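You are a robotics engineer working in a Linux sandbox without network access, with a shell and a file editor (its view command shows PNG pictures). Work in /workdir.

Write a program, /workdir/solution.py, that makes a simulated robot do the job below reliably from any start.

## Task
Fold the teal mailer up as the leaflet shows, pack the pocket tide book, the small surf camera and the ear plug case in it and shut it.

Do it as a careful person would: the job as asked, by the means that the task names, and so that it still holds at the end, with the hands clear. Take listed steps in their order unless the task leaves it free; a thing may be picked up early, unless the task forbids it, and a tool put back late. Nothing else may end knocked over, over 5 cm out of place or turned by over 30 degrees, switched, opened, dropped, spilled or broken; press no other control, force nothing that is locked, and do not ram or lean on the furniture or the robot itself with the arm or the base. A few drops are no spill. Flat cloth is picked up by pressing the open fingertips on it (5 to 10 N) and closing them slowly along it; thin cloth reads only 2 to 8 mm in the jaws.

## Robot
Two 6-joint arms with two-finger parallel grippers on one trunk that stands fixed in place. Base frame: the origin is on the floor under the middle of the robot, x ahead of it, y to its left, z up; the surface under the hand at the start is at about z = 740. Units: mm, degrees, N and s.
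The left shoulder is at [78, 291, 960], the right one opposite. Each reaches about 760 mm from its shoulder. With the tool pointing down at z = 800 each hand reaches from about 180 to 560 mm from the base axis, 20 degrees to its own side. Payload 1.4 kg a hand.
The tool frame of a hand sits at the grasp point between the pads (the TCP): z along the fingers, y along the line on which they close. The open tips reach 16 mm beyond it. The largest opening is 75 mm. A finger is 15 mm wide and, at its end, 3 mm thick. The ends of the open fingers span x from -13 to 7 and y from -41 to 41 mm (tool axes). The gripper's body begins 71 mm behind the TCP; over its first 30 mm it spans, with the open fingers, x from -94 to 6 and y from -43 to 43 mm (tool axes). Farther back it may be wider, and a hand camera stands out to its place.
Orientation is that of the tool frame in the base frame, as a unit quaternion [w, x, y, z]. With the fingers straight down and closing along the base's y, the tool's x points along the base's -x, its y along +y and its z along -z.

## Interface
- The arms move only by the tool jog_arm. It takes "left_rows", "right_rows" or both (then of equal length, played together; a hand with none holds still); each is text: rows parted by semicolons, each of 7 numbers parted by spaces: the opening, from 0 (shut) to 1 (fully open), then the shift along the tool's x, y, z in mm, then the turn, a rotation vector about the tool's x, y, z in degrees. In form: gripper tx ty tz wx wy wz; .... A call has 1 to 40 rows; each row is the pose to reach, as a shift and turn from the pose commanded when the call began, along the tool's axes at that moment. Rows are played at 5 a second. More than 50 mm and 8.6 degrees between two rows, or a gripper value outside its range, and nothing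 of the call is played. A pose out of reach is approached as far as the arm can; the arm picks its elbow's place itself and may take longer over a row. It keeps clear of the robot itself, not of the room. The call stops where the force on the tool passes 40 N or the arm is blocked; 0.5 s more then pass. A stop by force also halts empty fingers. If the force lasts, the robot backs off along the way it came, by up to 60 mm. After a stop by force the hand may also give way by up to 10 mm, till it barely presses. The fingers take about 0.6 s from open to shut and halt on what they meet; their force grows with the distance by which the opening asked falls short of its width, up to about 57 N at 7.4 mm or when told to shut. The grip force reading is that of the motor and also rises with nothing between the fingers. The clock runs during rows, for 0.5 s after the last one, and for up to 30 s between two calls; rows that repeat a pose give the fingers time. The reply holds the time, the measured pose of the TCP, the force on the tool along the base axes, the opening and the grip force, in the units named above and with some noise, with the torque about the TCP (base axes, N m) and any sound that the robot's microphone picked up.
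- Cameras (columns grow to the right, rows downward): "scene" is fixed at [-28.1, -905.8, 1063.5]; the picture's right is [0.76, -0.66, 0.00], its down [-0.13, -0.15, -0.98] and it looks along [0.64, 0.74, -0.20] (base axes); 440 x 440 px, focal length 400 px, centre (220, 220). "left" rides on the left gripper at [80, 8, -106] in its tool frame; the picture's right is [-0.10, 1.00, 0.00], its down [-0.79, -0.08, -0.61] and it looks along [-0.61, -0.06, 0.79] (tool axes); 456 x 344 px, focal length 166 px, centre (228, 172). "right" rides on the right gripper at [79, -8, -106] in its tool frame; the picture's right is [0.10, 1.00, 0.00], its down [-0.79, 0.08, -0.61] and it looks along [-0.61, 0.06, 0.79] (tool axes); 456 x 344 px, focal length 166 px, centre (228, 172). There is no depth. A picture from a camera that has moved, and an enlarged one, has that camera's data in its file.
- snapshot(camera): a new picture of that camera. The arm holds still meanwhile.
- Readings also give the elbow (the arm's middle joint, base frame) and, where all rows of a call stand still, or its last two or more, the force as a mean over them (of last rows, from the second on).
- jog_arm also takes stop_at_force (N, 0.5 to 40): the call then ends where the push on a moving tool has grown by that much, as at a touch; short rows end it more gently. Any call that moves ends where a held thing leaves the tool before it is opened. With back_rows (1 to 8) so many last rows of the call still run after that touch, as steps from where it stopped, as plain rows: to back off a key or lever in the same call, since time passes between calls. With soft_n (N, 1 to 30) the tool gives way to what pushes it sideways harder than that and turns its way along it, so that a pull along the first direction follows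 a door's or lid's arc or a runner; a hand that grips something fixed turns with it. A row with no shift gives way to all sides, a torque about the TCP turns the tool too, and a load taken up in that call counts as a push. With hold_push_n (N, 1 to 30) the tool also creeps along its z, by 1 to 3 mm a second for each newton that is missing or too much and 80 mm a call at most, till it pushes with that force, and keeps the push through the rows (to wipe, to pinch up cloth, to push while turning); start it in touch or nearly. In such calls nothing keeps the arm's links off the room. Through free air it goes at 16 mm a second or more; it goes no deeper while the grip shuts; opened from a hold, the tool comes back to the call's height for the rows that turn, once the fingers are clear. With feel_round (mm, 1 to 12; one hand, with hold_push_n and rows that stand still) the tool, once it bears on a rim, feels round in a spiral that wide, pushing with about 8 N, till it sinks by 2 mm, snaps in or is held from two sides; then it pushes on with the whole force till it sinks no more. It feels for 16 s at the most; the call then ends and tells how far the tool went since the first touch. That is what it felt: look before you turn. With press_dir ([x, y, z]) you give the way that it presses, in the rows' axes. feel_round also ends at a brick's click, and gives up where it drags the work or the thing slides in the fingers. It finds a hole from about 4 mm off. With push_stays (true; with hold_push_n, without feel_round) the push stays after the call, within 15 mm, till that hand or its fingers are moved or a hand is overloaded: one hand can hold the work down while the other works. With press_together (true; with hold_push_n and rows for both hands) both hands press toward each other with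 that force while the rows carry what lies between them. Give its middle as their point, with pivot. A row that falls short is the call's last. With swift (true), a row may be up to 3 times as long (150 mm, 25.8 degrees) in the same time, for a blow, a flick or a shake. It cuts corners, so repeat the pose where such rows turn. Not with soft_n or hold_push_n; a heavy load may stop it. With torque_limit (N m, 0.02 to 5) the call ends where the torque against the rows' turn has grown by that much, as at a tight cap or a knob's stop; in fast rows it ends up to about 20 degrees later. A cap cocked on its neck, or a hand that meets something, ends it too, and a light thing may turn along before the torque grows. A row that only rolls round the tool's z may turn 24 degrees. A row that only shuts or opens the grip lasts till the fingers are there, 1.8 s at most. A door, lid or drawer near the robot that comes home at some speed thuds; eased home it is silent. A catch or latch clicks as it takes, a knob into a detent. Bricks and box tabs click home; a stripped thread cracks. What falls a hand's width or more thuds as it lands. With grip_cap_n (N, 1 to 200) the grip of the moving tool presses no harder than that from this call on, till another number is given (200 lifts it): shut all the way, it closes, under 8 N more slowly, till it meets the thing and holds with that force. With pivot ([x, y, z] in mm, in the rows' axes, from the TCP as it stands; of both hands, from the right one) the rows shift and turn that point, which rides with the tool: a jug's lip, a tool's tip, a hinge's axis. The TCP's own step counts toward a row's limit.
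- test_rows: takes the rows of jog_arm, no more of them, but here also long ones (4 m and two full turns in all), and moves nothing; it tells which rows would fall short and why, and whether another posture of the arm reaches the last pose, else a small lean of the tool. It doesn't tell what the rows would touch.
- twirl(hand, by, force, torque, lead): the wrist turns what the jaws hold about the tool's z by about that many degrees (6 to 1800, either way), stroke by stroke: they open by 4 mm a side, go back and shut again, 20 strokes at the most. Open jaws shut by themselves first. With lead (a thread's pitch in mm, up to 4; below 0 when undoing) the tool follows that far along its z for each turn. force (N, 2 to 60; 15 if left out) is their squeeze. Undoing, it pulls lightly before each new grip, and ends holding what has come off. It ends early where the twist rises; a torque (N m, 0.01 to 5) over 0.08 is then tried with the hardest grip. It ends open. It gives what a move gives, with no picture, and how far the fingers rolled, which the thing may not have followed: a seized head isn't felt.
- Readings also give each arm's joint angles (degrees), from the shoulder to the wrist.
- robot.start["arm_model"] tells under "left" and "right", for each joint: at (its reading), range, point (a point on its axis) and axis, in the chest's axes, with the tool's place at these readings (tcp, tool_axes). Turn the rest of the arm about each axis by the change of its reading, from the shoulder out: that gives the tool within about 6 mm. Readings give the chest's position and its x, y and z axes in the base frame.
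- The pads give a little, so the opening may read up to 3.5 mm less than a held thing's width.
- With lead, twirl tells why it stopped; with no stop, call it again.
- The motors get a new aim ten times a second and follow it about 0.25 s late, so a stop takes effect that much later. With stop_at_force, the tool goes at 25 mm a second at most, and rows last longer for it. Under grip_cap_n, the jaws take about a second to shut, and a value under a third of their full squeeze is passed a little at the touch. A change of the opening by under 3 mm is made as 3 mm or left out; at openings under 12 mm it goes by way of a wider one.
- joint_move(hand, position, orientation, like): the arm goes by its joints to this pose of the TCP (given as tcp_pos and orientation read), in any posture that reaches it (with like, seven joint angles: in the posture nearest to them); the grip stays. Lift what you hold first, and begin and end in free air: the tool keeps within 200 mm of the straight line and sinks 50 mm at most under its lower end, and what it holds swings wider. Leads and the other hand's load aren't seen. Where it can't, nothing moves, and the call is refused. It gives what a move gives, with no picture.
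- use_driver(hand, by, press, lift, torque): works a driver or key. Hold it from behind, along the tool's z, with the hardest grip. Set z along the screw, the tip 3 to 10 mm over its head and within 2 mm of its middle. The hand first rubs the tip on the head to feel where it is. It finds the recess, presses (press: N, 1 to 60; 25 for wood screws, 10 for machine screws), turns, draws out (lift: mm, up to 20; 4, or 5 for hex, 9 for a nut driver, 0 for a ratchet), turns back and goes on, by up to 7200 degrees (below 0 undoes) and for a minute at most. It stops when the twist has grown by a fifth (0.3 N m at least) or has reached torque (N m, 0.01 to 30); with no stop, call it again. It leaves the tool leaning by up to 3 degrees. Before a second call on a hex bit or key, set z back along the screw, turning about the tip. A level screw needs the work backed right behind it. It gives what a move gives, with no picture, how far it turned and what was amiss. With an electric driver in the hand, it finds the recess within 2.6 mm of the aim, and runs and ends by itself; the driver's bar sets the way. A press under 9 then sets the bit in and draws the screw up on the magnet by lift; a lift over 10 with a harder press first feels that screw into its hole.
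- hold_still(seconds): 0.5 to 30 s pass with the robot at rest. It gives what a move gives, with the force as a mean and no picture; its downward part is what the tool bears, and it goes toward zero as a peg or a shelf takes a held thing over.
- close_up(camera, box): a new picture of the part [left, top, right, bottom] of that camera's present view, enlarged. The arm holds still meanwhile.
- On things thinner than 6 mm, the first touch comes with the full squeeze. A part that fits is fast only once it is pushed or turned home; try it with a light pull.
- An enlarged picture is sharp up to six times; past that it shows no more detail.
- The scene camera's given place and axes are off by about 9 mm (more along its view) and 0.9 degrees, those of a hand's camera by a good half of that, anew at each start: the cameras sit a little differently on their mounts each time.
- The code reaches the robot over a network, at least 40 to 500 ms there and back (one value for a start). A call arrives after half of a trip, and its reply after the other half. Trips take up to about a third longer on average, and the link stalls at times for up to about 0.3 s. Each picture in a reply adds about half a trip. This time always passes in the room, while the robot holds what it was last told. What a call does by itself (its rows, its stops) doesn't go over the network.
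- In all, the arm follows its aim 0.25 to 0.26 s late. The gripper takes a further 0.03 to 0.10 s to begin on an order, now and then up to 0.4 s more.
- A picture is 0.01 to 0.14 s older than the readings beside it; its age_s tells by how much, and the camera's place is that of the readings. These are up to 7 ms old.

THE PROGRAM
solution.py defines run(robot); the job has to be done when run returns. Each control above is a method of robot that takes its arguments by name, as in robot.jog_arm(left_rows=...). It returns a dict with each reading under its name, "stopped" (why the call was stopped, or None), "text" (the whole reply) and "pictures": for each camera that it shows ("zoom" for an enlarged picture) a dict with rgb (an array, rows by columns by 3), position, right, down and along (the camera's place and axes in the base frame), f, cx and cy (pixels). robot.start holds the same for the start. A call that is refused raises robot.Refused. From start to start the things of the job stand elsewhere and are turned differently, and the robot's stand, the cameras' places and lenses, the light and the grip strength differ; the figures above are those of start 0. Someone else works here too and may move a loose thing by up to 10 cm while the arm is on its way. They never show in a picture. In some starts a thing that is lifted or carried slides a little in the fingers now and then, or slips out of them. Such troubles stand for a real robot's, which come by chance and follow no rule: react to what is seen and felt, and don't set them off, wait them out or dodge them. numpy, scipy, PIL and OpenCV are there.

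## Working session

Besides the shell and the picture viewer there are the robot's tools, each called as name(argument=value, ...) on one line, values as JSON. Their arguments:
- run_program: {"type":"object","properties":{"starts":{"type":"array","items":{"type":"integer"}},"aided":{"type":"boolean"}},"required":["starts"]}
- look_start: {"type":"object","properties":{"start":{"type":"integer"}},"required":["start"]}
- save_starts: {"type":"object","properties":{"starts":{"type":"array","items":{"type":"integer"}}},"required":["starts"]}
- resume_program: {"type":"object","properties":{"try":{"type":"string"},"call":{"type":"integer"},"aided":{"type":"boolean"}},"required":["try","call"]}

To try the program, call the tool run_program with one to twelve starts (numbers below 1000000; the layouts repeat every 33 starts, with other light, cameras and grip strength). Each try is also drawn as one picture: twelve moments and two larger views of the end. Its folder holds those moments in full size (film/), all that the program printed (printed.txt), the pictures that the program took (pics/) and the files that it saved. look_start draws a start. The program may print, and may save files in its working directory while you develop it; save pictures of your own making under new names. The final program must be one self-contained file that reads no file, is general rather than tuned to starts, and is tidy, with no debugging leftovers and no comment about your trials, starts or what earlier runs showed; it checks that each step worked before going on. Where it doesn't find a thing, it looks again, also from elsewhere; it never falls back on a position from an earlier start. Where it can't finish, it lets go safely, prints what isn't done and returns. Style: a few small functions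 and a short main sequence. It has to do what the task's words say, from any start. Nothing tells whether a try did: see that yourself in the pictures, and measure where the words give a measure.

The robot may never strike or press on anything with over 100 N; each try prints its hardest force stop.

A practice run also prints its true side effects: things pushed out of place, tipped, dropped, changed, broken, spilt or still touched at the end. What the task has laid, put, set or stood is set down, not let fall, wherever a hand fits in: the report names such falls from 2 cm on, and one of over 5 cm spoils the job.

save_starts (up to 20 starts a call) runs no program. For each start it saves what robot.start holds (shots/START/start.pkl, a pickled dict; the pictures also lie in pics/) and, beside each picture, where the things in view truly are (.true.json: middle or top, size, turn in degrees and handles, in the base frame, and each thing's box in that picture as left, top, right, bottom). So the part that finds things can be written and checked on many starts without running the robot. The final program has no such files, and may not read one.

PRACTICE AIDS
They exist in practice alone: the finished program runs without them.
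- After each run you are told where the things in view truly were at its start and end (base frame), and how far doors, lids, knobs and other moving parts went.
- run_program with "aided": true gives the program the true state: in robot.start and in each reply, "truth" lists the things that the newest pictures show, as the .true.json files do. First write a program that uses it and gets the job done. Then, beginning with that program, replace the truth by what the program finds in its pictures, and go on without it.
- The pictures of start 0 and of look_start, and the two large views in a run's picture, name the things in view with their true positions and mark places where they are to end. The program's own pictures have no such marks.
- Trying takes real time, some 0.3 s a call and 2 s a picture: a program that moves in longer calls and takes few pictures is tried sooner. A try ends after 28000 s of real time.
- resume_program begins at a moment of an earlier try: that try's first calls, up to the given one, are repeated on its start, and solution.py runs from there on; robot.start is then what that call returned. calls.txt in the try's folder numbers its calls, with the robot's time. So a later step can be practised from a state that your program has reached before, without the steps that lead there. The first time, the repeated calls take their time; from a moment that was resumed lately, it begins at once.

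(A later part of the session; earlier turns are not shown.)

run_program(starts=[0,14,22,7], aided=true)

```text
start 0: the program ran to its end; ended at 185 s after 151 calls; force stops 1, the hardest at 40 N; side effects: lost mailer left front ear is still touched; lost mailer left inner is still touched; picture: runs/076_start0/film.png
truly, at the start (base frame, mm): teal mailer middle [510.0, -36.0, 741.0], turned 142.0 degrees; pocket tide book middle [487.0, 432.0, 748.0], turned -22.0 degrees; teal mailer inside top [507.0, -39.0, 743.0], turned 142.0 degrees; small surf camera middle [601.0, -334.0, 752.0], turned -12.0 degrees; ear plug case middle [439.0, 225.0, 749.0], turned 54.0 degrees; teal mailer right lid wing middle [324.0, -106.0, 741.0], turned to 0.0 degrees (shut 90.0, open 0.0); teal mailer right back ear middle [370.0, -34.0, 741.0], turned to 0.0 degrees (shut 90.0, open 0.0); teal mailer lid middle [405.0, -169.0, 741.0], turned to -0.0 degrees (shut 90.0, open 0.0); teal mailer back wall middle [457.0, -103.0, 741.0], turned to -0.0 degrees (shut 90.0, open 0.0); teal mailer tuck flap middle [356.0, -233.0, 741.0], turned to -0.0 degrees (shut 90.0, open 0.0); teal mailer right outer wall middle [413.0, 40.0, 741.0], turned to -0.0 degrees (shut 90.0, open 0.0); teal mailer right wall top middle [386.0, 61.0, 741.0], turned to -0.0 degrees (shut 90.0, open 0.0); teal mailer right inner wall middle [359.0, 82.0, 741.0], turned to 0.0 degrees (shut 90.0, open 0.0); teal mailer left lid wing middle [486.0, -233.0, 741.0], turned to 0.0 degrees (shut 90.0, open 0.0); teal mailer left back ear middle [546.0, -171.0, 741.0], turned to 0.0 degrees (shut 90.0, open 0.0); teal mailer right front ear middle [474.0, 99.0, 741.0], turned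 to -0.0 degrees (shut 90.0, open 0.0)
truly, at the end (base frame, mm): teal mailer middle [194.0, 7.0, 158.0], turned 42.0 degrees; pocket tide book middle [351.0, 551.0, 748.0], turned 0.0 degrees; teal mailer inside top [194.0, 4.0, 156.0], turned 42.0 degrees; small surf camera middle [601.0, -334.0, 752.0], turned -12.0 degrees; ear plug case middle [452.0, 552.0, 749.0], turned 66.0 degrees
truly, parts that move: teal mailer right lid wing turns from 90 (shut) to 0 (open) degrees: 0 at the start, 0 to 0 on the way, -0 at the end; teal mailer right back ear turns from 90 (shut) to 0 (open) degrees: 0 at the start, 0 to 0 on the way, 0 at the end; teal mailer lid turns from 90 (shut) to 0 (open) degrees: -0 at the start, -0.2 to -0 on the way, -0.2 at the end; teal mailer back wall turns from 90 (shut) to 0 (open) degrees: -0 at the start, -0 to -0 on the way, -0 at the end; teal mailer tuck flap turns from 90 (shut) to 0 (open) degrees: -0 at the start, -0 to -0 on the way, 0 at the end; teal mailer right outer wall turns from 90 (shut) to 0 (open) degrees: -0 at the start, -0.3 to -0 on the way, -0.3 at the end; teal mailer right wall top turns from 90 (shut) to 0 (open) degrees: -0 at the start, -0 to -0 on the way, 0 at the end; teal mailer right inner wall turns from 90 (shut) to 0 (open) degrees: 0 at the start, 0 to 0 on the way, -0 at the end
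ERR Refused('it found no way there; nothing moved')

start 14: the program ran to its end; ended at 162 s after 172 calls; force stops 0; side effects: none; picture: runs/076_start14/film.png
truly, at the start (base frame, mm): teal mailer middle [392.0, 20.0, 741.0], turned -118.0 degrees; pocket tide book middle [580.0, 266.0, 748.0], turned -95.0 degrees; teal mailer inside top [395.0, 19.0, 743.0], turned -118.0 degrees; small surf camera middle [382.0, -236.0, 752.0], turned 124.0 degrees; ear plug case middle [463.0, 360.0, 749.0], turned -7.0 degrees; teal mailer right outer wall middle [335.0, -88.0, 741.0], turned to -0.0 degrees (shut 90.0, open 0.0); teal mailer right wall top middle [319.0, -119.0, 741.0], turned to 0.0 degrees (shut 90.0, open 0.0); teal mailer right inner wall middle [303.0, -149.0, 741.0], turned to 0.0 degrees (shut 90.0, open 0.0); teal mailer right front ear middle [266.0, -39.0, 741.0], turned to -0.0 degrees (shut 90.0, open 0.0); teal mailer right back ear middle [415.0, -117.0, 741.0], turned to 0.0 degrees (shut 90.0, open 0.0); teal mailer front wall middle [316.0, 60.0, 741.0], turned to 0.0 degrees (shut 90.0, open 0.0); teal mailer back wall middle [468.0, -19.0, 741.0], turned to -0.0 degrees (shut 90.0, open 0.0); teal mailer right lid wing middle [494.0, -149.0, 741.0], turned to 0.0 degrees (shut 90.0, open 0.0); teal mailer lid middle [542.0, -58.0, 741.0], turned to -0.0 degrees (shut 90.0, open 0.0); teal mailer left front ear middle [369.0, 158.0, 741.0], turned to -0.0 degrees (shut 90.0, open 0.0); teal mailer left outer wall middle [449.0, 129.0, 741.0], turned to -0.0 degrees (shut 90.0, open 0.0)
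truly, at the end (base frame, mm): teal mailer middle [392.0, 20.0, 741.0], turned -118.0 degrees; pocket tide book middle [580.0, 266.0, 748.0], turned -95.0 degrees; teal mailer inside top [395.0, 19.0, 743.0], turned -118.0 degrees; small surf camera middle [314.0, -277.0, 752.0], turned 119.0 degrees; ear plug case middle [334.0, 566.0, 749.0], turned -13.0 degrees; teal mailer right inner wall middle [303.0, -149.0, 741.0], turned to 0.0 degrees (shut 90.0, open 0.0); teal mailer right wall top middle [319.0, -119.0, 741.0], turned to 0.0 degrees (shut 90.0, open 0.0); teal mailer left front ear middle [369.0, 158.0, 741.0], turned to -0.0 degrees (shut 90.0, open 0.0); teal mailer right back ear middle [415.0, -117.0, 741.0], turned to 0.0 degrees (shut 90.0, open 0.0); teal mailer right outer wall middle [335.0, -88.0, 741.0], turned to -0.0 degrees (shut 90.0, open 0.0); teal mailer left inner wall middle [481.0, 190.0, 741.0], turned to 0.0 degrees (shut 90.0, open 0.0); teal mailer left wall top middle [465.0, 160.0, 741.0], turned to 0.0 degrees (shut 90.0, open 0.0); teal mailer right lid wing middle [494.0, -149.0, 741.0], turned to 0.0 degrees (shut 90.0, open 0.0); teal mailer left outer wall middle [449.0, 129.0, 741.0], turned to -0.0 degrees (shut 90.0, open 0.0); teal mailer right front ear middle [266.0, -39.0, 741.0], turned to -0.0 degrees (shut 90.0, open 0.0); teal mailer front wall middle [316.0, 60.0, 741.0], turned to 0.0 degrees (shut 90.0, open 0.0)
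truly, parts that move: teal mailer right outer wall turns from 90 (shut) to 0 (open) degrees: -0 at the start, -0 to -0 on the way, -0 at the end; teal mailer right wall top turns from 90 (shut) to 0 (open) degrees: 0 at the start, 0 to 0 on the way, 0 at the end; teal mailer right inner wall turns from 90 (shut) to 0 (open) degrees: 0 at the start, 0 to 0 on the way, 0 at the end; teal mailer right front ear turns from 90 (shut) to 0 (open) degrees: -0 at the start, -0 to -0 on the way, -0 at the end; teal mailer right back ear turns from 90 (shut) to 0 (open) degrees: 0 at the start, 0 to 0 on the way, 0 at the end; teal mailer front wall turns from 90 (shut) to 0 (open) degrees: 0 at the start, 0 to 0 on the way, 0 at the end; teal mailer back wall turns from 90 (shut) to 0 (open) degrees: -0 at the start, -0 to -0 on the way, -0 at the end; teal mailer right lid wing turns from 90 (shut) to 0 (open) degrees: 0 at the start, 0 to 0 on the way, 0 at the end
Not done: setting the camera aside, and the steps after it.

start 22: the program ran to its end; ended at 448 s after 273 calls; force stops 1, the hardest at 40 N; side effects: lost mailer is still touched; picture: runs/076_start22/film.png
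truly, at the start (base frame, mm): teal mailer middle [420.0, 56.0, 741.0], turned -75.0 degrees; pocket tide book middle [670.0, 356.0, 748.0], turned 61.0 degrees; teal mailer inside top [424.0, 57.0, 743.0], turned -75.0 degrees; small surf camera middle [629.0, -203.0, 752.0], turned -35.0 degrees; ear plug case middle [448.0, 497.0, 749.0], turned 91.0 degrees; teal mailer right front ear middle [367.0, -73.0, 741.0], turned to -0.0 degrees (shut 90.0, open 0.0); teal mailer front wall middle [338.0, 34.0, 741.0], turned to -0.0 degrees (shut 90.0, open 0.0); teal mailer left inner wall middle [371.0, 241.0, 741.0], turned to 0.0 degrees (shut 90.0, open 0.0); teal mailer left wall top middle [380.0, 208.0, 741.0], turned to 0.0 degrees (shut 90.0, open 0.0); teal mailer left front ear middle [310.0, 142.0, 741.0], turned to -0.0 degrees (shut 90.0, open 0.0); teal mailer left outer wall middle [389.0, 175.0, 741.0], turned to -0.0 degrees (shut 90.0, open 0.0); teal mailer right outer wall middle [451.0, -62.0, 741.0], turned to -0.0 degrees (shut 90.0, open 0.0); teal mailer right wall top middle [460.0, -96.0, 741.0], turned to 0.0 degrees (shut 90.0, open 0.0); teal mailer right inner wall middle [469.0, -129.0, 741.0], turned to 0.0 degrees (shut 90.0, open 0.0); teal mailer left back ear middle [473.0, 185.0, 741.0], turned to 0.0 degrees (shut 90.0, open 0.0); teal mailer right back ear middle [530.0, -30.0, 741.0], turned to 0.0 degrees (shut 90.0, open 0.0)
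truly, at the end (base frame, mm): teal mailer middle [386.0, 148.0, 742.0], turned 37.0 degrees; teal mailer inside top [384.0, 152.0, 743.0], turned 37.0 degrees; small surf camera middle [629.0, -203.0, 752.0], turned -35.0 degrees; ear plug case middle [353.0, 561.0, 749.0], turned 63.0 degrees; teal mailer front wall middle [438.0, 80.0, 742.0], turned to 0.8 degrees (shut 90.0, open 0.0); teal mailer back wall middle [347.0, 201.0, 771.0], turned to 67.9 degrees (shut 90.0, open 0.0); teal mailer left outer wall middle [288.0, 75.0, 741.0], turned to -0.0 degrees (shut 90.0, open 0.0); teal mailer left back ear middle [257.0, 137.0, 768.0], turned to -8.2 degrees (shut 90.0, open 0.0); teal mailer right front ear middle [526.0, 148.0, 742.0], turned to 0.1 degrees (shut 90.0, open 0.0); teal mailer left wall top middle [261.0, 54.0, 741.0], turned to 0.2 degrees (shut 90.0, open 0.0); teal mailer left front ear middle [348.0, 14.0, 742.0], turned to 0.0 degrees (shut 90.0, open 0.0); teal mailer right outer wall middle [485.0, 222.0, 742.0], turned to 0.0 degrees (shut 90.0, open 0.0); teal mailer lid middle [327.0, 227.0, 848.0], turned to -1.0 degrees (shut 90.0, open 0.0); teal mailer left lid wing middle [245.0, 166.0, 848.0], turned to 0.0 degrees (shut 90.0, open 0.0); teal mailer right wall top middle [512.0, 243.0, 742.0], turned to 0.1 degrees (shut 90.0, open 0.0); teal mailer right back ear middle [434.0, 270.0, 768.0], turned to -7.7 degrees (shut 90.0, open 0.0)
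truly, parts that move: teal mailer right front ear turns from 90 (shut) to 0 (open) degrees: -0 at the start, -1.1 to 0.5 on the way, 0.1 at the end; teal mailer front wall turns from 90 (shut) to 0 (open) degrees: -0 at the start, -0.1 to 2.3 on the way, 0.8 at the end; teal mailer left inner wall turns from 90 (shut) to 0 (open) degrees: 0 at the start, 0 to 0.2 on the way, 0.2 at the end; teal mailer left wall top turns from 90 (shut) to 0 (open) degrees: 0 at the start, 0 to 0.3 on the way, 0.2 at the end; teal mailer left front ear turns from 90 (shut) to 0 (open) degrees: -0 at the start, -0 to -0 on the way, 0 at the end; teal mailer left outer wall turns from 90 (shut) to 0 (open) degrees: -0 at the start, -2.2 to -0 on the way, -0 at the end; teal mailer right outer wall turns from 90 (shut) to 0 (open) degrees: -0 at the start, -0.5 to 0.2 on the way, 0 at the end; teal mailer right wall top turns from 90 (shut) to 0 (open) degrees: 0 at the start, 0 to 0.2 on the way, 0.1 at the end
ERR Refused('it found no way there; nothing moved')

start 7: the program ran to its end; ended at 398 s after 238 calls; force stops 0; side effects: none; picture: runs/076_start7/film.png
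truly, at the start (base frame, mm): teal mailer middle [384.0, -16.0, 741.0], turned -21.0 degrees; pocket tide book middle [490.0, 318.0, 748.0], turned -153.0 degrees; teal mailer inside top [386.0, -12.0, 743.0], turned -21.0 degrees; small surf camera middle [338.0, -390.0, 752.0], turned -108.0 degrees; ear plug case middle [346.0, 307.0, 749.0], turned -91.0 degrees; teal mailer left lid wing middle [348.0, 179.0, 741.0], turned to 0.0 degrees (shut 90.0, open 0.0); teal mailer front wall middle [354.0, -96.0, 741.0], turned to 0.0 degrees (shut 90.0, open 0.0); teal mailer right front ear middle [459.0, -134.0, 741.0], turned to -0.0 degrees (shut 90.0, open 0.0); teal mailer tuck flap middle [473.0, 217.0, 741.0], turned to -0.0 degrees (shut 90.0, open 0.0)
truly, at the end (base frame, mm): teal mailer middle [424.0, 123.0, 741.0], turned 19.0 degrees; pocket tide book middle [440.0, 570.0, 748.0], turned -178.0 degrees; teal mailer inside top [423.0, 127.0, 743.0], turned 19.0 degrees; small surf camera middle [338.0, -390.0, 752.0], turned -108.0 degrees; ear plug case middle [342.0, 568.0, 749.0], turned -91.0 degrees; teal mailer tuck flap middle [398.0, 199.0, 935.0], turned to 1.3 degrees (shut 90.0, open 0.0); teal mailer left lid wing middle [304.0, 156.0, 856.0], turned to 0.1 degrees (shut 90.0, open 0.0); teal mailer lid middle [402.0, 189.0, 856.0], turned to -0.3 degrees (shut 90.0, open 0.0); teal mailer right lid wing middle [499.0, 222.0, 856.0], turned to -0.4 degrees (shut 90.0, open 0.0); teal mailer left back ear middle [299.0, 148.0, 771.0], turned to -15.1 degrees (shut 90.0, open 0.0); teal mailer back wall middle [405.0, 178.0, 773.0], turned to 82.3 degrees (shut 90.0, open 0.0); teal mailer right back ear middle [508.0, 219.0, 771.0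], turned to -15.1 degrees (shut 90.0, open 0.0); teal mailer left outer wall middle [308.0, 84.0, 742.0], turned to 0.0 degrees (shut 90.0, open 0.0); teal mailer left wall top middle [275.0, 73.0, 742.0], turned to -0.0 degrees (shut 90.0, open 0.0); teal mailer left inner wall middle [242.0, 62.0, 742.0], turned to -0.1 degrees (shut 90.0, open 0.0); teal mailer right outer wall middle [540.0, 162.0, 742.0], turned to 0.1 degrees (shut 90.0, open 0.0)
truly, parts that move: teal mailer left lid wing turns from 90 (shut) to 0 (open) degrees: 0 at the start, 0 to 0.1 on the way, 0.1 at the end; teal mailer front wall turns from 90 (shut) to 0 (open) degrees: 0 at the start, 0 to 3.6 on the way, 0 at the end; teal mailer right front ear turns from 90 (shut) to 0 (open) degrees: -0 at the start, -0 to 0.4 on the way, 0.4 at the end; teal mailer tuck flap turns from 90 (shut) to 0 (open) degrees: -0 at the start, -0 to 3.9 on the way, 1.3 at the end; teal mailer left back ear turns from 90 (shut) to 0 (open) degrees: 0 at the start, -31.8 to 0 on the way, -15.1 at the end; teal mailer lid turns from 90 (shut) to 0 (open) degrees: -0 at the start, -4.7 to 12.1 on the way, -0.3 at the end; teal mailer left inner wall turns from 90 (shut) to 0 (open) degrees: -0 at the start, -0.1 to -0 on the way, -0.1 at the end; teal mailer left wall top turns from 90 (shut) to 0 (open) degrees: -0 at the start, -0 to 0.1 on the way, -0 at the end
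Not done: raising the front wall, and the steps after it.
```

```bash
cd /workdir/dev; python3 sm.py 76
```

```text
076_start0 -> setting the case aside t93 | l-7..-4 r4..5 | 
  sight False [0 0 0]
  TROUBLE placing the blank stopped in row 28 (right hand):  40 N (the readings are from after the stop); the commanded pose is now the m
  ?see (190 10 42) err(-169 93 15) after setting the case aside t9
  AGAIN placing the blank | see (190 10 42) err(-169 93 15)
  TROUBLE placing the blank it found no way there; nothing moved
076_start14 -> setting the case aside t70 |  | 
  TROUBLE setting the camera aside the camera was not between the jaws
  TROUBLE setting the camera aside the right hand cannot reach [734 -322 834]
  TROUBLE setting the camera aside the right hand cannot reach [185 -250 834]
  TROUBLE setting the camera aside the right hand cannot reach [728 -316 834]
  TROUBLE setting the camera aside the right hand cannot reach [188 -250 834]
076_start22 -> raising the back wall t278 | l-3..8 r1..5 | 
  ?see (405 52 -75) err(6 2 -0) after setting the book aside t1
  TROUBLE placing the blank stopped in row 28 (right hand):  40 N (the readings are from after the stop); the commanded pose is now the m
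  ?see (437 93 -26) err(16 19 -0) after setting the book aside t1
  ?see (404 71 4) err(18 11 0) after setting the book aside t1
  ?see (388 74 -2) err(17 16 0) after setting the book aside t1
  TROUBLE raising the front wall out of reach
  ?see (370 113 10) err(-3 -27 -7) fr0/68 ba65/39 after raising the back wall t27
  TROUBLE raising the front wall out of reach
  withdraw stopped in row 2 (left hand): the arm was blocked (hand on something outside); the commanded pose is now the measured one
  TROUBLE raising the front wall out of reach
  withdraw out of reach
  withdraw out of reach
  TROUBLE raising the front wall out of reach
  withdraw out of reach
  withdraw out of reach
  TROUBLE raising the front wall out of reach
  withdraw out of reach
  withdraw out of reach
076_start7 -> raising the back wall t218 | l2..6 r4..5 | 
  TROUBLE raising the front wall out of reach
  withdraw out of reach
  withdraw out of reach
  TROUBLE raising the front wall out of reach
  withdraw out of reach
  withdraw out of reach
  TROUBLE raising the front wall out of reach
  withdraw out of reach
  withdraw out of reach
  TROUBLE raising the front wall out of reach
  withdraw out of reach
  withdraw out of reach
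  TROUBLE raising the front wall out of reach
  withdraw out of reach
  withdraw out of reach
```

```bash
cd /workdir; wc -l dev/*.py; cd dev; python3 sm.py 76
```

```text
   145 dev/aid.py
    13 dev/aid0.py
    24 dev/an1.py
    18 dev/an2.py
    29 dev/an3.py
   255 dev/core.py
    29 dev/e1.py
    13 dev/e10.py
    36 dev/e11.py
    23 dev/e12.py
    20 dev/e13.py
    27 dev/e14.py
    29 dev/e15.py
    37 dev/e16.py
    13 dev/e17.py
    17 dev/e18.py
    35 dev/e19.py
    18 dev/e2.py
    13 dev/e20.py
    24 dev/e21.py
    18 dev/e22.py
    19 dev/e23.py
    21 dev/e24.py
    11 dev/e25.py
    20 dev/e26.py
    10 dev/e27.py
     4 dev/e28.py
    16 dev/e3.py
    36 dev/e4.py
    23 dev/e5.py
    29 dev/e6.py
    20 dev/e7.py
    24 dev/e8.py
    32 dev/e9.py
     8 dev/ed.py
    71 dev/fit0.py
   208 dev/fold.py
   122 dev/items.py
    74 dev/lib0.py
    88 dev/lid.py
   256 dev/main.py
    89 dev/model.py
    76 dev/off.py
    29 dev/ov.py
    13 dev/sheet.py
    70 dev/slide.py
    28 dev/sm.py
    39 dev/smoke.py
    73 dev/survey.py
    12 dev/t1.py
    18 dev/t10.py
    25 dev/t11.py
    14 dev/t12.py
    27 dev/t13.py
    14 dev/t14.py
    23 dev/t14b.py
    10 dev/t14c.py
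     8 dev/t15.py
     6 dev/t16.py
    11 dev/t17.py
    13 dev/t18.py
    16 dev/t2.py
    18 dev/t3.py
    10 dev/t4.py
    11 dev/t5.py
    25 dev/t6.py
     8 dev/t7.py
    15 dev/t8.py
    15 dev/t9.py
    14 dev/u.py
   249 dev/vis.py
     8 dev/x1.py
  2915 total
076_start0 -> setting the case aside t93 | l-7..-4 r4..5 | 
  sight False [0 0 0]
  TROUBLE placing the blank stopped in row 28 (right hand):  40 N (the readings are from after the stop); the commanded pose is now the m
  ?see (190 10 42) err(-169 93 15) after setting the case aside t9
  AGAIN placing the blank | see (190 10 42) err(-169 93 15)
  TROUBLE placing the blank it found no way there; nothing moved
076_start14 -> setting the case aside t70 |  | 
  TROUBLE setting the camera aside the camera was not between the jaws
  TROUBLE setting the camera aside the right hand cannot reach [734 -322 834]
  TROUBLE setting the camera aside the right hand cannot reach [185 -250 834]
  TROUBLE setting the camera aside the right hand cannot reach [728 -316 834]
  TROUBLE setting the camera aside the right hand cannot reach [188 -250 834]
076_start22 -> raising the back wall t278 | l-3..8 r1..5 | 
  ?see (405 52 -75) err(6 2 -0) after setting the book aside t1
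  TROUBLE placing the blank stopped in row 28 (right hand):  40 N (the readings are from after the stop); the commanded pose is now the m
  ?see (437 93 -26) err(16 19 -0) after setting the book aside t1
  ?see (404 71 4) err(18 11 0) after setting the book aside t1
  ?see (388 74 -2) err(17 16 0) after setting the book aside t1
  TROUBLE raising the front wall out of reach
  ?see (370 113 10) err(-3 -27 -7) fr0/68 ba65/39 after raising the back wall t27
  TROUBLE raising the front wall out of reach
  withdraw stopped in row 2 (left hand): the arm was blocked (hand on something outside); the commanded pose is now the measured one
  TROUBLE raising the front wall out of reach
  withdraw out of reach
  withdraw out of reach
  TROUBLE raising the front wall out of reach
  withdraw out of reach
  withdraw out of reach
  TROUBLE raising the front wall out of reach
  withdraw out of reach
  withdraw out of reach
076_start7 -> raising the back wall t218 | l2..6 r4..5 | 
  TROUBLE raising the front wall out of reach
  withdraw out of reach
  withdraw out of reach
  TROUBLE raising the front wall out of reach
  withdraw out of reach
  withdraw out of reach
  TROUBLE raising the front wall out of reach
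  withdraw out of reach
  withdraw out of reach
  TROUBLE raising the front wall out of reach
  withdraw out of reach
  withdraw out of reach
  TROUBLE raising the front wall out of reach
  withdraw out of reach
  withdraw out of reach
```

```bash
cd /workdir/dev; cat core.py
```

```text
import re

import numpy as np
import cv2
from scipy.optimize import least_squares
from scipy.spatial.transform import Rotation

TABLE = 740.0
X, Y, Z = np.eye(3)
FLIP = np.diag([-1.0, 1.0, -1.0])
TIP = np.array([2.0, 0.0, 16.0])                      # middle of the fingers' ends, tool frame
LOW = np.array([-148, -88, 2, -88, 2, -118.0])
HIGH = np.array([173, 118, 175, 88, 178, 118.0])
STIFFNESS = np.array([80, 80, 80, 10, 10, 10.0])      # N m / rad
FRICTION = np.array([0.27, 0.95, 0.55, 0.45, 0.6, 0.45])  # degrees by which a moving joint trails
HULL = np.array([(x, y, z) for y in (-43, 43) for x, z in ((4, 0), (-96, -87), (4, -87), (-96, -180), (4, -180))]
                + [(100, y, z) for y in (-25, 25) for z in (-105, -150)])  # corners of the hand and its camera


class Trouble(Exception):
    """A step did not work."""


# ---------------------------------------------------------------- geometry

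def vec(*values):
    return np.array(values, float)


def unit(v):
    return v / np.linalg.norm(v)


def turn(rotvec):
    """Rotation matrix of a rotation vector in degrees."""
    return cv2.Rodrigues(np.radians(np.asarray(rotvec, float)))[0]


def turn_of(R):
    return np.degrees(Rotation.from_matrix(R).as_rotvec())


def pose(R=np.eye(3), p=(0, 0, 0)):
    T = np.eye(4)
    T[:3, :3], T[:3, 3] = R, p
    return T


def small(x):
    """Pose of a shift and a rotation vector."""
    return pose(turn(x[3:6]), x[:3])


def inv(T):
    return pose(T[:3, :3].T, -T[:3, :3].T @ T[:3, 3])


def apply(T, points):
    return np.asarray(points, float) @ T[:3, :3].T + T[:3, 3]


def yaw_of(T):
    return np.degrees(np.arctan2(T[1, 0], T[0, 0]))


def wrap(degrees):
    return (degrees + 180) % 360 - 180


def on_table(x, y, yaw):
    return pose(turn(yaw * Z), (x, y, TABLE))


def forward(side, q):
    """Pose of the fingers' ends, and the joints' points and axes."""
    R, p = np.eye(3), vec(60, 300 * side, 960)
    points, axes = [], []
    for axis, angle, link in zip((-side * Z, Y, Y, Y, side * X, side * Z), q - vec(0, 0, 90, 90, 90, 0),
                                 ((20, 0, 0), (0, 0, 264), (245, 0, 60), (0, 0, -74), (0, 0, 0), (-44, 0, -166.3))):
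        points.append(p)
        axes.append(R @ axis)
        R = R @ turn(axis * angle)
        p = p + R @ link
    return pose(R @ FLIP, p + R @ FLIP @ TIP), np.array(points), np.array(axes)


def inverse(side, T):
    """Joint angles for a pose of the fingers' ends; NaN where it is too far."""
    w = apply(T, -TIP - (44, 0, 166.3)) - (60, 300 * side, 960)
    swing = np.arctan2(w[1], w[0])
    pitch, tilt, roll = Rotation.from_matrix(turn(-np.degrees(swing) * Z) @ T[:3, :3] @ FLIP).as_euler("YXZ")
    r, z = np.hypot(w[0], w[1]) - 20 + 74 * np.sin(pitch), w[2] + 74 * np.cos(pitch)
    span, upper, fore = np.hypot(r, z), 264, np.hypot(245, 60)
    if not 100 < span < upper + fore:
        return np.full(6, np.nan)
    shoulder = np.arctan2(r, z) - np.arccos((upper ** 2 + span ** 2 - fore ** 2) / (2 * upper * span))
    elbow = np.pi - np.arccos((upper ** 2 + fore ** 2 - span ** 2) / (2 * upper * fore)) + np.arctan2(60, 245)
    return np.degrees([-side * swing, shoulder, elbow, pitch - shoulder - elbow + np.pi,
                       side * tilt + np.pi / 2, side * roll])


def between(A, B, share):
    R = A[:3, :3] @ turn(share * turn_of(A[:3, :3].T @ B[:3, :3]))
    return pose(R, A[:3, 3] + share * (B[:3, 3] - A[:3, 3]))


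# ---------------------------------------------------------------- arms

class Arm:
    """One arm, moved in true coordinates: its calibration, friction and give are allowed for."""

    def __init__(self, robot, name):
        self.robot, self.name, self.side = robot, name, 1 if name == "left" else -1
        self.errors = np.zeros(18)          # joint offsets, base shift and turn, camera turn, hand shift
        self.stated = self.lens = None      # the camera's pose in the frame of the fingers' ends, as told and as found
        self.read(robot.start)
        self.sent = self.sensed
        self.aim, self.opening = self.at, self.width
        self.force, self.drag = np.zeros(3), np.zeros(6)
        self.carrying = False
        self.bearing = np.zeros(3)          # where on the hand the force acts

    def read(self, reply):
        w, x, y, z = reply[self.name + "_orientation"]
        self.sensed = pose(Rotation.from_quat([x, y, z, w]).as_matrix(), reply[self.name + "_tcp_pos"]) @ pose(p=TIP)
        self.q = inverse(self.side, self.sensed)
        self.width = reply[self.name + "_grip_width"]

    def true_pose(self, q, errors):
        return self.mount(errors) @ forward(self.side, q + errors[:6])[0] @ pose(p=errors[15:])

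    def mount(self, errors):
        foot = pose(p=(60, 300 * self.side, 900))
        return foot @ small(errors[6:12]) @ inv(foot)

    @property
    def at(self):
        return self.true_pose(self.q, self.errors)

    def camera(self, q):
        return self.true_pose(q, self.errors) @ pose(turn(self.errors[12:15])) @ self.lens

    def joints(self, T):
        return inverse(self.side, inv(self.mount(self.errors)) @ T @ pose(p=-self.errors[15:])) - self.errors[:6]

    def reaches(self, T, spare=5):
        q, hull = self.joints(T), apply(T, HULL)
        on_body = (hull[:, 0] < 185) & (hull[:, 2] < 860) & (np.abs(hull[:, 1]) < 470)
        return bool(np.all((q > LOW + spare) & (q < HIGH - spare)) and q[2] > 32 and not on_body.any())

    def within(self, T):
        """The pose, tilted about the fingers' ends as far as the arm needs to get there."""
        across = unit(np.cross(Z, T[:3, 3] - (60, 300 * self.side, 0)))
        for angle in sorted(range(-40, 41, 2), key=abs):
            for axis in (T[:3, 1], across):
                tilted = pose(turn(angle * axis) @ T[:3, :3], T[:3, 3])
                if self.reaches(tilted):
                    return tilted
        raise Trouble(f"the {self.name} hand cannot reach {T[:3, 3].round()}")

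    def command(self, T, force, before):
        """The pose to command so that the fingers' ends come to T and push with this force."""
        q = self.joints(T)
        if np.isnan(q).any():
            raise Trouble(f"the {self.name} hand cannot reach {T[:3, 3].round()}")
        self.drag = np.clip(self.drag + np.nan_to_num(q - self.joints(before)) / 0.25, -1, 1)
        tool, points, axes = forward(self.side, q)
        torque = np.cross(axes, apply(tool, self.bearing) - points) @ force / 1000
        return forward(self.side, q + np.degrees(torque / STIFFNESS) + FRICTION * self.drag)[0]

    def plan(self, way, speed):
        """Commanded poses and openings, row by row, along way points (pose, opening, force)."""
        rows = []
        for point in way:
            T, opening, force = (tuple(point) + (None, None))[:3] if isinstance(point, tuple) else (point, None, None)
            opening = self.opening if opening is None else opening
            force = np.zeros(3) if force is None else np.asarray(force, float)
            T, A, F, before = self.within(T), self.aim, self.force, self.aim
            travel = np.linalg.norm(T[:3, 3] - A[:3, 3] + (force - F) * (2, 2, 1.2))
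            twist = np.linalg.norm(turn_of(A[:3, :3].T @ T[:3, :3]))
            count = int(np.ceil(max(travel / (speed / 5), twist / (speed / 12), (twist + 1.4 * np.linalg.norm(force - F)) / 5, 1)))
            for k in range(1, count + 1):
                step = between(A, T, k / count)
                rows.append((self.command(step, F + (force - F) * k / count, before), opening))
                before = step
            self.aim, self.opening, self.force = T, opening, force
        return rows

    def text(self, rows):
        back = inv(self.sent @ pose(p=-TIP))
        steps = [(back @ T @ pose(p=-TIP), opening) for T, opening in rows]
        return "; ".join(" ".join(f"{v:.3f}" for v in (min(opening / 75, 1), *T[:3, 3], *turn_of(T[:3, :3])))
                         for T, opening in steps)

    def move(self, *way, speed=120, rest=1, **options):
        return play({self: self.plan(way, speed)}, rest, **options)

    def follow(self, *way, speed=60, limit=3):
        """Push along way points (pose, opening, force) one by one, adding the force that the hand's lag calls for."""
        extra = np.zeros(3)
        for T, opening, force in way:
            self.move((T, opening, force + extra), speed=speed)
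            _, points, axes = forward(self.side, self.q)
            levers = np.cross(axes, self.sensed[:3, 3] - points)
            extra = extra + 0.6 * np.linalg.solve(levers.T / STIFFNESS @ levers / 1000, (self.aim - self.at)[:3, 3])
            extra *= limit / max(np.linalg.norm(extra), limit)

    def jump(self, T):
        """Go by the joints, through free air; this also puts the commanded pose beyond doubt."""
        self.force, self.drag = np.zeros(3), np.zeros(6)
        T = self.within(T)
        q = self.joints(T)
        sent = forward(self.side, q)[0]
        x, y, z, w = Rotation.from_matrix(sent[:3, :3]).as_quat()
        reply = self.robot.joint_move(hand=self.name, position=apply(sent, -TIP).tolist(), orientation=[w, x, y, z],
                                      like=np.insert(q, 2, 0).tolist())
        self.sent, self.aim = sent, T
        self.read(reply)
        watch(reply, [self])


def play(plans, rest=1, **options):
    """Play the planned rows of one or both arms together."""
    count = max(len(rows) for rows in plans.values()) + rest
    plans = {arm: rows + rows[-1:] * (count - len(rows)) for arm, rows in plans.items()}
    first = next(iter(plans))
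    for _ in range(20):
        reply = first.robot.jog_arm(**{arm.name + "_rows": arm.text(rows[:40]) for arm, rows in plans.items()}, **options)
        for arm in (first, first.other):
            arm.read(reply)
        stop = reply["stopped"] or ""
        if "left the tool" in stop and not first.carrying:      # the card sprang out of the jaws: go on from there
            done = int(re.search(r"row (\d+)", stop)[1]) - 1
            for arm, rows in plans.items():
                arm.sent = arm.sensed
                plans[arm] = [(between(arm.sent, rows[done][0], share), rows[done][1]) for share in (0.35, 0.7)] + rows[done:]
        elif stop or "out of reach" in reply["text"]:
            for arm in (first, first.other):
                arm.sent, arm.aim, arm.force = arm.sensed, arm.at, np.zeros(3)
            raise Trouble(f"a move was stopped: {stop or 'out of reach'}") from watch(reply, list(plans))
        else:
            for arm, rows in plans.items():
                arm.sent, plans[arm] = rows[:40][-1][0], rows[40:]
        watch(reply, list(plans))
        if not plans[first]:
            return reply
    raise Trouble("a move was stopped again and again")


def both_arms(robot):
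    left, right = Arm(robot, "left"), Arm(robot, "right")
    left.other, right.other = right, left
    return left, right
```

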